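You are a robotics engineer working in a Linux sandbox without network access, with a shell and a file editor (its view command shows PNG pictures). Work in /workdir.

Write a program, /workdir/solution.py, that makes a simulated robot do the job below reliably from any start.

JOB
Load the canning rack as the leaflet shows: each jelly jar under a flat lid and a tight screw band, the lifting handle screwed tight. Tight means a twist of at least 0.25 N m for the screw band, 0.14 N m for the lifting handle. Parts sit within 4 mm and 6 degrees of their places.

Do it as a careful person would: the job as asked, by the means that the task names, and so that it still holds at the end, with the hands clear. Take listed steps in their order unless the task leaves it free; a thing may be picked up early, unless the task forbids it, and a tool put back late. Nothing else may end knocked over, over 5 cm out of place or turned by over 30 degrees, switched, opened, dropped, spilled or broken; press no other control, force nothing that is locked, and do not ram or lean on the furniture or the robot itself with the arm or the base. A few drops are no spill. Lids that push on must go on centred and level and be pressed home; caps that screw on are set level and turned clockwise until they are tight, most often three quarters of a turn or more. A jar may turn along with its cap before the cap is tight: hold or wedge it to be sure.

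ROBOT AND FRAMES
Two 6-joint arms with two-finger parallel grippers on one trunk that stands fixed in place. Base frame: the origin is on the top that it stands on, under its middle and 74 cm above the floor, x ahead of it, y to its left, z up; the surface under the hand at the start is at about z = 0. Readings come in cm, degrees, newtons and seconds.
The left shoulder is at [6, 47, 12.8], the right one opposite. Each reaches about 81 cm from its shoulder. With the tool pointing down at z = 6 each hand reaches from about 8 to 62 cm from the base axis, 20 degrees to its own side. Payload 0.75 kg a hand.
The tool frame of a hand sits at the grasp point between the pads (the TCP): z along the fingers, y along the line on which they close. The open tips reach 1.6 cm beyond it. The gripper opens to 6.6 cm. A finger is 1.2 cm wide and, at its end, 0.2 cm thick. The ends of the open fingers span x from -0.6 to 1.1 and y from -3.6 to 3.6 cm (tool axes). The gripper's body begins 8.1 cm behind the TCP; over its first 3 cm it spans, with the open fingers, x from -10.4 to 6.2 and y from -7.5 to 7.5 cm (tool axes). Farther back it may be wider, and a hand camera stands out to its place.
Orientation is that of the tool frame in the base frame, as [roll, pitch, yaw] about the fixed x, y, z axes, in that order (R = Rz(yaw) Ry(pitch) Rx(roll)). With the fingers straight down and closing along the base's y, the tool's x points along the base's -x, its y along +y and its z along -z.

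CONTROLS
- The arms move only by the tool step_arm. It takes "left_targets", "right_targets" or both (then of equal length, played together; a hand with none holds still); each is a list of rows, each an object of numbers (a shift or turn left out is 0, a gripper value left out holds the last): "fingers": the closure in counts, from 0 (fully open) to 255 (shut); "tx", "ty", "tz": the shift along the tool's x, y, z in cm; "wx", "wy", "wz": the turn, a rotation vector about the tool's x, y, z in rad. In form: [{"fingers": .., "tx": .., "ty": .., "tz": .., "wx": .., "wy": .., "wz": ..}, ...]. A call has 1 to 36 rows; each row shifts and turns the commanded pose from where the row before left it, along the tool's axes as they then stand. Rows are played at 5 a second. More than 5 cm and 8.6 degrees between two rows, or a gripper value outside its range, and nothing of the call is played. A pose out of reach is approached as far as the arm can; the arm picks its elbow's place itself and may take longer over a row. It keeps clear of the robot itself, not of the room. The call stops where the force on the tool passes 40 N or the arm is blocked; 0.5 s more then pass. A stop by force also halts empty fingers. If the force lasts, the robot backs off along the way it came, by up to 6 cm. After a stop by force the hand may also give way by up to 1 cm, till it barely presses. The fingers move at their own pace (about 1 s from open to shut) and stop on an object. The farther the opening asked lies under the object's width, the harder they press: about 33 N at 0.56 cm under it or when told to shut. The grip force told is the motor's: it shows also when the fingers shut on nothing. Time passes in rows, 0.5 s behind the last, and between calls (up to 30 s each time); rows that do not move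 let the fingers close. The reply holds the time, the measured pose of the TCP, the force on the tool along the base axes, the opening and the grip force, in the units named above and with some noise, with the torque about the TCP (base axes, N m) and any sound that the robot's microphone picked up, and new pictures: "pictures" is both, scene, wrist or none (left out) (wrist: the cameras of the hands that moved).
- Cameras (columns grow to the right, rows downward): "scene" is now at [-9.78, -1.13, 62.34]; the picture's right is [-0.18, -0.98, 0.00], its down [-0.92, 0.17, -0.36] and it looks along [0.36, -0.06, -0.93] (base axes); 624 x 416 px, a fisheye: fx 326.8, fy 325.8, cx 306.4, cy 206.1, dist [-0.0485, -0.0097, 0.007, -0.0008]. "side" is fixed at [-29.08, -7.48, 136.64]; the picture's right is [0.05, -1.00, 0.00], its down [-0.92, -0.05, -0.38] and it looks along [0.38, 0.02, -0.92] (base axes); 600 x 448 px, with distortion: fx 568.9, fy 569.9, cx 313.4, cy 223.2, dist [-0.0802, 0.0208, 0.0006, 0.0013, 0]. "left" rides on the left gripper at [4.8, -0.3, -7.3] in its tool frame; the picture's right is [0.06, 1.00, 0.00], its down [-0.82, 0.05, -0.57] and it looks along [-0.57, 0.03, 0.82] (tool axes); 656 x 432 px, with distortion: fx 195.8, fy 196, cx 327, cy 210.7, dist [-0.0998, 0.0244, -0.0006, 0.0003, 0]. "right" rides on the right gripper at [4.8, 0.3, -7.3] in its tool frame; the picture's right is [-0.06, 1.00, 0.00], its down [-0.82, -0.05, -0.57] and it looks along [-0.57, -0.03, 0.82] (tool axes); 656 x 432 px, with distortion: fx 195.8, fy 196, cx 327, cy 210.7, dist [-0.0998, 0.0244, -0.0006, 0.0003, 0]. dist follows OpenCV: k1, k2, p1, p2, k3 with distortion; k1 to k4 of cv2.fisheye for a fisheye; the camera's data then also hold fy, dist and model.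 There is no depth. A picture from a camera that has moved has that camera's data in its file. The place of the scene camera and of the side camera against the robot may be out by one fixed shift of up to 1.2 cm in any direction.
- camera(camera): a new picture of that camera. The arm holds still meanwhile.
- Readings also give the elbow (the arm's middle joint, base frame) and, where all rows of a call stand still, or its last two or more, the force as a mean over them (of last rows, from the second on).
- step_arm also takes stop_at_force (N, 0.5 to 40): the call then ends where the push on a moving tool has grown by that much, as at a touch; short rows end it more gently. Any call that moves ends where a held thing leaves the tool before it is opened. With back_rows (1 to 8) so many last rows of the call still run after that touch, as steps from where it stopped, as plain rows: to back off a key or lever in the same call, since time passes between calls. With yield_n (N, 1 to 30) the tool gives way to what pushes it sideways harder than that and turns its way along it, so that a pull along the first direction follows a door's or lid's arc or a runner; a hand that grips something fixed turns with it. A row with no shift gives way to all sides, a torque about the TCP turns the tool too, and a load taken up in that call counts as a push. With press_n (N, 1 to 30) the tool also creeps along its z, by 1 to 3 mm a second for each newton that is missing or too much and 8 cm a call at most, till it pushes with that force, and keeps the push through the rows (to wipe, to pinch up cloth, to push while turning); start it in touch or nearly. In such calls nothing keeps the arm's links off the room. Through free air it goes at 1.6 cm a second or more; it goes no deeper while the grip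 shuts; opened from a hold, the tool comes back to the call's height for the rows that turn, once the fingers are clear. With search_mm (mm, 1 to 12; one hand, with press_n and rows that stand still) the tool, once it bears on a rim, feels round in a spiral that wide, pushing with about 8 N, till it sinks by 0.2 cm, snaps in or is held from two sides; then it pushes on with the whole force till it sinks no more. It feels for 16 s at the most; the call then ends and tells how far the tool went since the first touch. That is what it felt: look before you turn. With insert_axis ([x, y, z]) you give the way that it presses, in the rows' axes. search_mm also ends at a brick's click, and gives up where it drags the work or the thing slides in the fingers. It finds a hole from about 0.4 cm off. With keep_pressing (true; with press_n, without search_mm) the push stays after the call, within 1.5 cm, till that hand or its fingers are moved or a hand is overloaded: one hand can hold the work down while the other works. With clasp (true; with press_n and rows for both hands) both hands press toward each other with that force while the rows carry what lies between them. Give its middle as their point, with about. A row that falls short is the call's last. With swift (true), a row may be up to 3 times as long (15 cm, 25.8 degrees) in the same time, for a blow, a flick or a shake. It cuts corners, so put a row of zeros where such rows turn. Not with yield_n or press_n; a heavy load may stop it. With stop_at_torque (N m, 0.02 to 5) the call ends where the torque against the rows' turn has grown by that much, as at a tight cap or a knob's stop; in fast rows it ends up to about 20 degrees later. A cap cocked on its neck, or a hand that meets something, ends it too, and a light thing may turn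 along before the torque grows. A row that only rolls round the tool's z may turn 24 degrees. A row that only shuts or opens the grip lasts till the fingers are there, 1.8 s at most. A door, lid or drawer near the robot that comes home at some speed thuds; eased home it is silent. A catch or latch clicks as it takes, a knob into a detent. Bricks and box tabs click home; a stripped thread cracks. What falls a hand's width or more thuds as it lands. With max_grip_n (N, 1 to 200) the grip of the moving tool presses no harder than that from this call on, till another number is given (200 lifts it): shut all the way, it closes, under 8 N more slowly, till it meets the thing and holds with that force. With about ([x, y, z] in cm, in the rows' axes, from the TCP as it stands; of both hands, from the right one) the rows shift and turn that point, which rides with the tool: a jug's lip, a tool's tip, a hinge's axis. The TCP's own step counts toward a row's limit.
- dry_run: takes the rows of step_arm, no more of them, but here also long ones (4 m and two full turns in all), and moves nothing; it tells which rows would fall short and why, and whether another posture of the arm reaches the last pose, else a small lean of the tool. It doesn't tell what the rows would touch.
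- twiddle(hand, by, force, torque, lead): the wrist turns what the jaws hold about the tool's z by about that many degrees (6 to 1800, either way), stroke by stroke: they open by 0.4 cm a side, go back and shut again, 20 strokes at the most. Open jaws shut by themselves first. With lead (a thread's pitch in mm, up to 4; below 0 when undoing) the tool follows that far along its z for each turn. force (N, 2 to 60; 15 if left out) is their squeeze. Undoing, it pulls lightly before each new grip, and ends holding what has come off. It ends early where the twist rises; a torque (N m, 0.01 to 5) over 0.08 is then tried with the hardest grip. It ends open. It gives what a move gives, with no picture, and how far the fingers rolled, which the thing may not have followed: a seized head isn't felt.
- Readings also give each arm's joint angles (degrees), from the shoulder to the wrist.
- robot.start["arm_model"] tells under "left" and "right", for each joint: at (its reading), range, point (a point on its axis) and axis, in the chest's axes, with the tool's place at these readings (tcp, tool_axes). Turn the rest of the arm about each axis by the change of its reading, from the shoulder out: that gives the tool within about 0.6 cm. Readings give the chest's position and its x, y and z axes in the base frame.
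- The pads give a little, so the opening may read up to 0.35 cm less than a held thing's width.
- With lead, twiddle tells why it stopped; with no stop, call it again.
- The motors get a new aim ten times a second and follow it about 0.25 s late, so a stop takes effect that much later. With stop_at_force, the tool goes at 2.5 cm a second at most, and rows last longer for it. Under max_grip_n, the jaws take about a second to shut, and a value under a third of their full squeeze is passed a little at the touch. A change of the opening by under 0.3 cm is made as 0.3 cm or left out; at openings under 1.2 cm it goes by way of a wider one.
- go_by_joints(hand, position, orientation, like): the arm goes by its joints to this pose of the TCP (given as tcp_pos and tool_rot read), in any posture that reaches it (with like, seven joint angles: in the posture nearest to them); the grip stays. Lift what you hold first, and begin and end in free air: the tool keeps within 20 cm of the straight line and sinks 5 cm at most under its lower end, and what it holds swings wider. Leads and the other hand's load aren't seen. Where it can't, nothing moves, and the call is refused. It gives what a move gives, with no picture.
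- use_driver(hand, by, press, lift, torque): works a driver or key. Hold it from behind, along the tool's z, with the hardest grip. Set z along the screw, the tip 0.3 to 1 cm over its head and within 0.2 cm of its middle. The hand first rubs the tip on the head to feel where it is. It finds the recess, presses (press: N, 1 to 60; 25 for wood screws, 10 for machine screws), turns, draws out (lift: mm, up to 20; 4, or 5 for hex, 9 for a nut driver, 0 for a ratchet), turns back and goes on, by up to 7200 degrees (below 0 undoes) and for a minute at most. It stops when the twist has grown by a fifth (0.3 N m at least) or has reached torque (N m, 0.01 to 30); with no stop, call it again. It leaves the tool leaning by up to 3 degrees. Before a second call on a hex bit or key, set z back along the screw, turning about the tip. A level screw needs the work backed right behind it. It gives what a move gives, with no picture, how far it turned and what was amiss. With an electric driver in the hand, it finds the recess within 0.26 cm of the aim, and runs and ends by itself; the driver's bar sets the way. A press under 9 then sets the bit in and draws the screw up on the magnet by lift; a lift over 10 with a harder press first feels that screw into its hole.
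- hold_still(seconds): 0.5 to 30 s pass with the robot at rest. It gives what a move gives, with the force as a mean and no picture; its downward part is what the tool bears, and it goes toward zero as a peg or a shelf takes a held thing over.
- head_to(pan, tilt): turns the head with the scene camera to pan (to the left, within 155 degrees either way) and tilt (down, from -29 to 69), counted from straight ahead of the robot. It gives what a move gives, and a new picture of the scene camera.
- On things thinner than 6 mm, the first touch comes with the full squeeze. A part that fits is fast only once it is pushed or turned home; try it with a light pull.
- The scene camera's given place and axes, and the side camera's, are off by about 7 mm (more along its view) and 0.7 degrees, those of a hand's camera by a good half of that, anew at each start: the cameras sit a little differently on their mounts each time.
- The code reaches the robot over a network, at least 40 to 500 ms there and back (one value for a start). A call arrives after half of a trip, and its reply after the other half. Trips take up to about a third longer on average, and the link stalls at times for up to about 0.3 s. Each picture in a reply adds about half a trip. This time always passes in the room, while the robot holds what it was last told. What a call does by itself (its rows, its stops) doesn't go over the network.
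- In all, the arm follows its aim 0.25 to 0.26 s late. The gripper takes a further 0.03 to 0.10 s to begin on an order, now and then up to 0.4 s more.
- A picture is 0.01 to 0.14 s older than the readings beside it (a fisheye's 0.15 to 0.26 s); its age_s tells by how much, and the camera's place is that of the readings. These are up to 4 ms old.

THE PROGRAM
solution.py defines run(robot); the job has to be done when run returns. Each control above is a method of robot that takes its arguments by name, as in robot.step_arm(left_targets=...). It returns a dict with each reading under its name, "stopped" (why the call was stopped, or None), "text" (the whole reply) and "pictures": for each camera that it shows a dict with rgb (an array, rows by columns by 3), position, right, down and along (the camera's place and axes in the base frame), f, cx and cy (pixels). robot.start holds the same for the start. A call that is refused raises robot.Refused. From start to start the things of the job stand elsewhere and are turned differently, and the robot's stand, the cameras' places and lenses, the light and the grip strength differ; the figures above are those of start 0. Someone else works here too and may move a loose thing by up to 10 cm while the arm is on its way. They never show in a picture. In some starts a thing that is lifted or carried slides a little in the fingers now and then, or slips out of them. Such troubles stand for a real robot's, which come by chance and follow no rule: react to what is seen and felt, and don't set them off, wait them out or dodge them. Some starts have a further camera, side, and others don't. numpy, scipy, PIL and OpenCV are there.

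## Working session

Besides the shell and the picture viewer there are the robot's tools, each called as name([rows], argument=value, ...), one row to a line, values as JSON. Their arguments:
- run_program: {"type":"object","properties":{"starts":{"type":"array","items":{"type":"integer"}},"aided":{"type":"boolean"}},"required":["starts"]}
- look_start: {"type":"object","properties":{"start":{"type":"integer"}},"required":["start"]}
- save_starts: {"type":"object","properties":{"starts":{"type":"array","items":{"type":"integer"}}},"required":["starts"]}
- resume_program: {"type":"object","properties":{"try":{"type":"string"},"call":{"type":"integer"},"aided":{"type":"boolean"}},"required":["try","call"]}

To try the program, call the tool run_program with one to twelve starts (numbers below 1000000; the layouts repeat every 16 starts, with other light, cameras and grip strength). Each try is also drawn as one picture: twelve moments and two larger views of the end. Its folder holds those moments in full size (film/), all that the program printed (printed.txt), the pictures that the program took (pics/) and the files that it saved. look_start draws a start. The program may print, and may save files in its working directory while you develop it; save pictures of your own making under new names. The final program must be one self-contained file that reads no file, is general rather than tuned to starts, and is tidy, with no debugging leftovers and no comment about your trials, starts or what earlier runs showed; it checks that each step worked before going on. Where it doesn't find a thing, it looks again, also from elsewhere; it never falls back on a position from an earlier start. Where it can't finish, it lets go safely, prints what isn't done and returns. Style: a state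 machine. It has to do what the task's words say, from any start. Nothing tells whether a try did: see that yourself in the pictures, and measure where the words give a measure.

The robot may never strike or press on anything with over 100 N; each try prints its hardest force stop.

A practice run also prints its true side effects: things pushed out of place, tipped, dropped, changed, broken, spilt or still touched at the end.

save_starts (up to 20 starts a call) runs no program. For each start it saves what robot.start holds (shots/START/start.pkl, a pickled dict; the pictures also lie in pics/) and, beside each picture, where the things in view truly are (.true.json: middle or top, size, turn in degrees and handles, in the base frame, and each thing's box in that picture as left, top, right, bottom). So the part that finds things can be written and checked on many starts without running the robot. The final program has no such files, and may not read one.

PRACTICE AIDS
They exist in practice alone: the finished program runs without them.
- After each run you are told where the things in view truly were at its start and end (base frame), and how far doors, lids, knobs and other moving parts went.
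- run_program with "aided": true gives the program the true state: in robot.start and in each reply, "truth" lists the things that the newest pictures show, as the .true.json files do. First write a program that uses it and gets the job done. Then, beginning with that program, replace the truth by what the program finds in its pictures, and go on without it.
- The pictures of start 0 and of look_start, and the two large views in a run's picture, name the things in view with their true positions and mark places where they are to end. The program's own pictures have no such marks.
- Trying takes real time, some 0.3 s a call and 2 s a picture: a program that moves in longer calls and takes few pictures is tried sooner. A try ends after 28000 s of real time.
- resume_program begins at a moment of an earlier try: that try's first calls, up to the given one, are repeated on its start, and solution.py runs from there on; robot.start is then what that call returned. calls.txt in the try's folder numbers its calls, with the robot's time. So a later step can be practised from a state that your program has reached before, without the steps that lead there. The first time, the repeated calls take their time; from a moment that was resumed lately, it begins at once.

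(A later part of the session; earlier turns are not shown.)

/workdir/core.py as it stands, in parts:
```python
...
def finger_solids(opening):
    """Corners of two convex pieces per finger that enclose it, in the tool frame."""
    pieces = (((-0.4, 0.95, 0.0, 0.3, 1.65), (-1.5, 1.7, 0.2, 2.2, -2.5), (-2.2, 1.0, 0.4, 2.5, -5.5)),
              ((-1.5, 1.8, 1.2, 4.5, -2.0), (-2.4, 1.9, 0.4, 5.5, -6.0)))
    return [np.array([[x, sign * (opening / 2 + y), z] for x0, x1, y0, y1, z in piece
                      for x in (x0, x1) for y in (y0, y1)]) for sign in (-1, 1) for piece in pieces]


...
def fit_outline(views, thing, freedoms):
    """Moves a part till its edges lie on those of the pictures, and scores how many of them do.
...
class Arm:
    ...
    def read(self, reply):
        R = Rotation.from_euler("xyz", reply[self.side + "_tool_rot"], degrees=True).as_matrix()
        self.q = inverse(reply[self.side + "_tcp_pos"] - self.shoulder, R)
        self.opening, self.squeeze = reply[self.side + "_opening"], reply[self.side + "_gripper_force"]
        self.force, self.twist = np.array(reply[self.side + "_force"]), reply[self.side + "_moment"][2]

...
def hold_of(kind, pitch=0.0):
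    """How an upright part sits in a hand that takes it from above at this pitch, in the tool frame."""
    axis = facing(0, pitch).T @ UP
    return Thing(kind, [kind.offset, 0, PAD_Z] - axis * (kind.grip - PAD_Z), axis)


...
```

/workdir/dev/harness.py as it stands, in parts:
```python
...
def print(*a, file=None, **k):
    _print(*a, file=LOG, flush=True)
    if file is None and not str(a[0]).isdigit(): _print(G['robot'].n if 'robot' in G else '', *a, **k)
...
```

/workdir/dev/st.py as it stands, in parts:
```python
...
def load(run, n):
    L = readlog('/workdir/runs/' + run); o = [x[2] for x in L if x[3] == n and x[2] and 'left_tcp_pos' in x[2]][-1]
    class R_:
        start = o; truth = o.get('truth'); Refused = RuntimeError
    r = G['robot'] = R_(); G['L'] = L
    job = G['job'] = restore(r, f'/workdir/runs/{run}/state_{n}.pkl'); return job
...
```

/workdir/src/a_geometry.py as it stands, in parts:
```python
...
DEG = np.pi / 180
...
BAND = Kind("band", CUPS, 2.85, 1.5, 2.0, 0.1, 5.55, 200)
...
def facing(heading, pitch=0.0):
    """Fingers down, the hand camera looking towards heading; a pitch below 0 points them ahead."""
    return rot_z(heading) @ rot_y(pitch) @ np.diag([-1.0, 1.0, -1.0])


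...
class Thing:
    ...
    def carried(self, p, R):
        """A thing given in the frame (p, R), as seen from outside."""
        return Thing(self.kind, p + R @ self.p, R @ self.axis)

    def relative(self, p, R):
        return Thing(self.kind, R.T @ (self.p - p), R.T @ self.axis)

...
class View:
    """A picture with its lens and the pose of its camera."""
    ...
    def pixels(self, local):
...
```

View /tmp/m1.png

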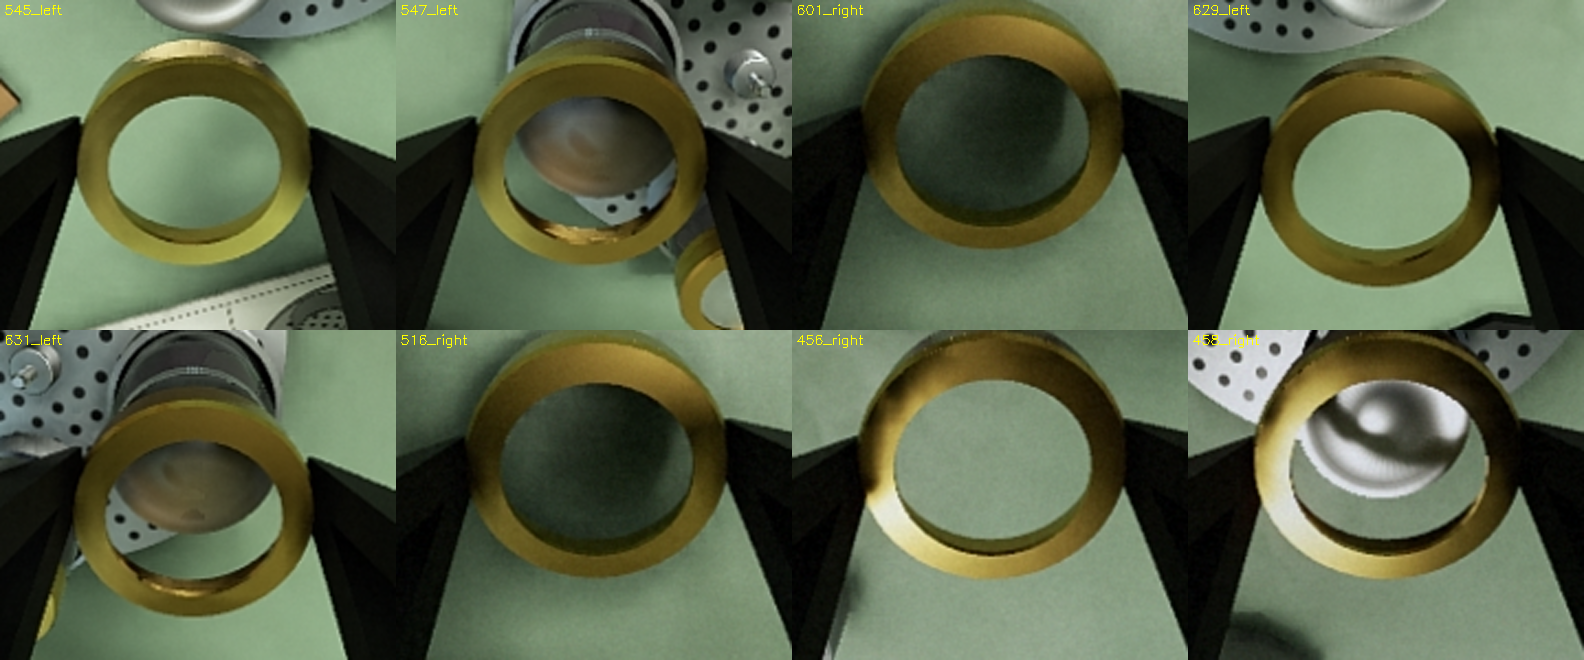

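```bash
cd /workdir; cat > /tmp/h2.py <<'E'
exec(open('/workdir/dev/data.py').read())
np.set_printoptions(precision=2,suppress=True,linewidth=200)
MOUNT={'left':([4.8,-0.3,-7.3],[[0.06,1,0],[-0.82,0.05,-0.57],[-0.57,0.03,0.82]]),'right':([4.8,0.3,-7.3],[[-0.06,1,0],[-0.82,-0.05,-0.57],[-0.57,-0.03,0.82]])}
def toolview(f,opening=5.55):
    j=json.load(open(f[:-4]+'.json')); v=View(dict(j,rgb=cv2.imread(f)[...,::-1])); side=f[:-4].split('_')[-1]
    p,R=MOUNT[side]; U,_,Vt=np.linalg.svd(np.array(R).T); R=U@Vt; T=facing(0)
    v.raw=(v.p,v.R); v.p,v.R=T@np.array(p)+[0,0,20],T@R
    for solid in finger_solids(opening): cv2.fillConvexPoly(v.blind,cv2.convexHull(np.clip(v.pixels((solid-p)@R),-3000,3000).astype(np.int32)),1.0)
    return v,np.array([0,0,20.]),T
def fit(f):
    v,p,R=toolview(f); load=hold_of(BAND); none,steps=np.zeros(3),np.arange(-0.8,0.81,0.1)
    fr=[(R[:,0],none,steps),(R[:,1],none,steps[4:-4:2]),(R[:,2],none,steps[::2]),(none,R[:,1]/5,2*steps[::2]),(none,R[:,0]/50,[0])]
    t=fit_outline([v],load.carried(p,R),fr); l=t.relative(p,R)
    print(f.split('/')[-1],'score %.2f'%t.score,'p',l.p,'top',l.p+1.5*l.axis,'tilt %.1f'%(np.arctan2(l.axis[0],-l.axis[2])/DEG),'cam',v.raw[0])
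if __name__=='__main__':
    for f in '400_left 402_left 456_right 458_right 516_right 545_left 547_left 601_right 629_left 631_left'.split(): fit('/workdir/runs/029_start313/pics/'+f+'.png')
E
python3 /tmp/h2.py; grep -h -A22 "put_in_rack left band" runs/025_start217/verbose.txt | cut -c1-170 | head -60
```

```text
703
Counter({('spot_again', 'fetch', None): 259, ('calibrate', 'calibrate', None): 64, ('view_place', 'put_in_rack', None): 59, ('view_place', 'tighten_band', None): 33, ('view_place', 'put_in_rack', 'jar'): 31, ('set_down', 'put_in_rack', 'jar'): 31, ('view_place', 'put_in_rack', 'lid'): 28, ('set_down', 'put_in_rack', 'lid'): 28, ('view_place', 'put_in_rack', 'band'): 28, ('set_down', 'put_in_rack', 'band'): 28, ('view_place', 'screw_band', None): 28, ('scene', None, None): 27, ('spot_again', 'stand_handle', None): 18, ('set_down', 'relay', 'lid'): 14, ('set_down', 'relay', 'band'): 11, ('set_down', 'relay', 'jar'): 7, ('view_place', 'put_in_rack', 'handle'): 4, ('set_down', 'put_in_rack', 'handle'): 4, ('view_place', 'screw_handle', None): 1})
[{'name': 'canning rack', 'centre': [34.2, -10.3, 1.7], 'size': [20.2, 20.2, 3.4], 'yaw': 90.0, 'tilt': 0, 'foot_top_z': [0.0, 3.4]}, {'name': 'homemade jelly jar', 'centre': [25.3, 15.4, 3.3], 'size': [5.6, 5.6, 6.6], 'yaw': 119.0, 'tilt': 0, 'foot_top_z': [0.0, 6.6]}, {'name': 'flat lid', 'centre': [29.6, -25.5, 1.7], 'size': [5.0, 5.0, 0.5], 'yaw': -88.0, 'tilt': 0, 'foot_top_z': [1.5, 1.9]}]
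['canning rack', 'homemade jelly jar', 'flat lid', 'homemade jelly jar', 'flat lid', 'homemade jelly jar', 'flat lid', 'homemade jelly jar', 'flat lid', 'screw band', 'screw band', 'screw band', 'screw band', 'lifting handle', 'lid board', 'leaflet']
400_left.png score 1.00 p [-0.41  0.02  2.51] top [-0.4   0.04  1.01] tilt 0.4 cam [31.89 15.29 20.72]
402_left.png score 0.97 p [-0.39  0.01  2.48] top [-0.4   0.03  0.98] tilt -0.2 cam [29.24 11.85 18.48]
456_right.png score 1.00 p [0.65 0.23 2.07] top [0.65 0.24 0.57] tilt 0.0 cam [23.78  5.44 20.63]
458_right.png score 0.99 p [0.65 0.22 2.08] top [0.66 0.26 0.58] tilt 0.2 cam [27.26  8.32 19.7 ]
516_right.png score 1.00 p [0.54 0.23 2.25] top [0.53 0.23 0.75] tilt -0.1 cam [ 14.15 -13.59  11.42]
545_left.png score 1.00 p [-0.53  0.04  2.79] top [-0.5   0.05  1.29] tilt 1.2 cam [31.95  6.72 21.07]
547_left.png score 0.99 p [-0.53  0.03  2.8 ] top [-0.5   0.04  1.3 ] tilt 0.9 cam [29.53  2.87 19.07]
601_right.png score 1.00 p [0.53 0.22 2.2 ] top [0.52 0.23 0.7 ] tilt -0.4 cam [ 14.7  -13.72  11.55]
629_left.png score 1.00 p [-0.84  0.03  2.4 ] top [-0.71  0.04  0.91] tilt 5.1 cam [22.73 15.21 21.05]
631_left.png score 0.99 p [-0.83  0.02  2.37] top [-0.7   0.05  0.88] tilt 4.7 cam [20.29 10.91 18.78]
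345 t=532 put_in_rack left band 0
    348 rack True [27.48 10.62] 2.9 [0.08 0.02]
    348 held shift [0. 0. 0.] axis [ 0.  0. -1.] err [ 0.11 -0.01  0.02] tilt 1.1/1.0
    348 measure lid [31.9  15.36  7.1 ] -> lid [31.9  15.36  7.1 ] 0.89 err [0.1  0.06 0.02] tilt 0.0/0.0
    350 held shift [0. 0. 0.] axis [ 0.  0. -1.] err [ 0.18 -0.09  0.02] tilt 0.1/0.0
    358 settle left [31.86 15.34  9.88] from [-0.1  -0.17  0.09] to [ 0.01  0.03 -0.1 ] tilt 0.5 calls 7
    361 creep left 0.11 [31.86 15.34  8.73] miss [ 0.02 -0.04  0.11] F [ 2.6 -2.3 10. ] calls 3
361 t=554 screw_band left band 0
    362 screw q6 -52 off [-0.06  0.05] z 8.63 f 7.0 F [-3.9  5.1 12. ] twist 0.06 open 5.54
    363 screw q6 59 off [0.01 0.1 ] z 8.46 f 7.0 F [ 3.5 -4.1 16.5] twist 0.03 open 5.54
    364 screw q6 169 off [-0.    0.06] z 8.27 f 7.0 F [ 3.1 -3.8 17.2] twist 0.01 open 5.54
    366 settle left [31.85 15.37  8.45] from [ 0.01  0.06 -0.17] to [ 0.01  0.06 -0.17] tilt 0.2 calls 0
    368 settle left [31.85 15.37  8.45] from [-0.    0.03 -0.15] to [-0.    0.03 -0.15] tilt 0.1 calls 0
    370 grip left 5.52 33.4 moved [-0.02 -0.   -0.  ] M [-0.08  0.05  0.01]
    371 screw q6 -11 off [-0.01  0.1 ] z 8.14 f 7.0 F [-1.3 -0.4 15.9] twist 0.1 open 5.52
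    372 screw q6 79 off [0.04 0.14] z 8.07 f 7.0 F [ 0.7 -0.8 17. ] twist 0.13 open 5.52
    373 screw q6 169 off [0.03 0.05] z 8.03 f 7.0 F [ 0.1  0.1 17.8] twist 0.07 open 5.52
    376 settle left [31.85 15.37  8.45] from [ 0.05  0.03 -0.49] to [-0.15  0.05  0.09] tilt 0.6 calls 1
    380 settle left [31.85 15.37  8.45] from [-0.21 -0.    0.11] to [ 0.05 -0.03  0.11] tilt 0.3 calls 2
    382 grip left 5.52 32.8 moved [ 0.    0.02 -0.02] M [-0.12  0.02  0.  ]
    383 screw q6 -11 off [-0.07  0.15] z 8.48 f 7.0 F [-1.2 -0.5 17.6] twist 0.14 open 5.52
    384 screw q6 79 off [-0.06  0.15] z 8.44 f 7.0 F [ 0.8 -0.6 18.4] twist 0.08 open 5.52
    385 screw q6 169 off [-0.1  0.1] z 8.42 f 7.0 F [-1.8  0.8 16.7] twist 0.09 open 5.52
--
500 t=771 put_in_rack left band 3
    503 rack True [27.45 10.65] 2.8 [0.05 0.05]
    503 held shift [0. 0. 0.] axis [ 0.01  0.   -1.  ] err [ 0.1   0.05 -0.  ] tilt 0.8/1.0
    503 measure lid [32.13  6.44  7.1 ] -> lid [32.08  6.39  7.1 ] 0.89 err [ 0.08 -0.01  0.02] tilt 0.0/0.0
    505 held shift [0. 0. 0.] axis [ 0.01  0.   -1.  ] err [ 0.1   0.05 -0.03] tilt 0.7/1.0
    507 settle left [32.12  6.38 10.03] from [ 0.01 -0.14  0.14] to [-0.01  0.02  0.14] tilt 0.4 calls 1
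    511 creep left 0.10 [32.12  6.38  8.88] miss [-0.04 -0.06  0.1 ] F [ 3.1 -6.  11.3] calls 4
511 t=786 screw_band left band 3
    512 screw q6 -12 off [-0.03 -0.01] z 8.83 f 7.0 F [-3.2  5.7 12. ] twist 0.04 open 5.54
    513 screw q6 78 off [ 0.03 -0.03] z 8.69 f 7.0 F [-2.9  4.5 12.4] twist 0.08 open 5.54
    514 screw q6 169 off [ 0.02 -0.06] z 8.56 f 7.0 F [ 2.  -1.5 13.1] twist 0.05 open 5.54
    516 settle left [32.12  6.37  8.45] from [-0.03 -0.03 -0.07] to [-0.03 -0.03 -0.07] tilt 0.2 calls 0
    518 settle left [32.12  6.37  8.45] from [-0.11 -0.05 -0.06] to [-0.11 -0.05 -0.06] tilt 0.4 calls 0
    520 grip left 5.54 32.7 moved [-0.   -0.06  0.01] M [-0.06 -0.01  0.01]
    521 screw q6 -11 off [-0.09  0.06] z 8.23 f 7.0 F [-5.2  9.  11.1] twist 0.04 open 5.54
    522 screw q6 79 off [0.08 0.06] z 8.08 f 7.0 F [ 3.5 -5.1 15.4] twist 0.04 open 5.54
    523 screw q6 169 off [ 0.13 -0.09] z 8.06 f 7.0 F [ 3.6 -4.4 15.5] twist 0.11 open 5.54
    526 settle left [32.12  6.37  8.45] from [ 0.13 -0.09 -0.36] to [-0.05 -0.02 -0.2 ] tilt 0.5 calls 1
    530 settle left [32.12  6.37  8.45] from [-0.18 -0.02 -0.18] to [-0.03  0.13 -0.15] tilt 0.4 calls 2
    532 grip left 5.54 32.8 moved [-0.   -0.    0.01] M [0.1  0.13 0.  ]
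    533 screw q6 -11 off [0.06 0.02] z 8.16 f 7.0 F [ 0.5 -0.1 11.6] twist 0.13 open 5.54
    534 screw q6 79 off [ 0.05 -0.01] z 8.13 f 7.0 F [-0.1 -0.4 16.4] twist 0.12 open 5.54
    535 screw q6 169 off [ 0.09 -0.04] z 8.05 f 7.0 F [ 1.  -1.3 15.9] twist 0.14 open 5.54
--
580 t=890 put_in_rack left band 1
    583 rack True [27.46 10.58] 2.7 [ 0.16 -0.12]
    583 held shift [0. 0. 0.] axis [ 0.01  0.   -1.  ] err [ 0.09 -0.14 -0.01] tilt 0.9/1.0
    583 measure lid [22.6  15.06  7.1 ] -> lid [22.63 15.06  7.1 ] 0.90 err [ 0.13 -0.04  0.02] tilt 0.0/0.0
    585 held shift [0. 0. 0.] axis [ 0.01  0.   -1.  ] err [ 0.07 -0.11  0.  ] tilt 0.5/1.0
    586 settle left [22.62 14.86  9.37] from [0.04 0.03 0.14] to [0.04 0.03 0.14] tilt 0.4 calls 0
    594 creep left 0.14 [22.62 14.86  8.22] miss [-0.13  0.04 -0.15] F [ 2.9 -5.6 12.5] calls 8
594 t=911 screw_band left band 1
    595 screw q6 -22 off [-0.26  0.27] z 7.88 f 7.0 F [-4.5  5.3 16.1] twist 0.06 open 5.5
    596 screw q6 74 off [0.17 0.32] z 7.69 f 7.0 F [-0.2  2.8 14.4] twist 0.02 open 5.5
    597 screw q6 169 off [ 0.04 -0.04] z 7.61 f 7.0 F [ 1.5 -4.4 14.5] twist -0.02 open 5.5
    600 settle left [22.7  14.99  8.45] from [ 0.05 -0.04 -0.83] to [0.06 0.06 0.17] tilt 0.2 calls 1
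```

```bash
cd /workdir; md5sum solution.py; wc -l src/*.py; ls runs | tail -20
```

```text
2060cb0a05f88db610bd9819e9e7dc0b  solution.py
   294 src/a_geometry.py
   256 src/b_calib.py
   401 src/c_vision.py
   229 src/d_arm.py
   429 src/e_room.py
   669 src/f_job.py
  2278 total
026_start304
026_start305
026_start306
026_start307
027_start205
027_start212
027_start214
027_start215
027_start301
027_start303
028_start206
028_start209
028_start211
028_start212
029_start308
029_start309
029_start310
029_start311
029_start312
029_start313
```

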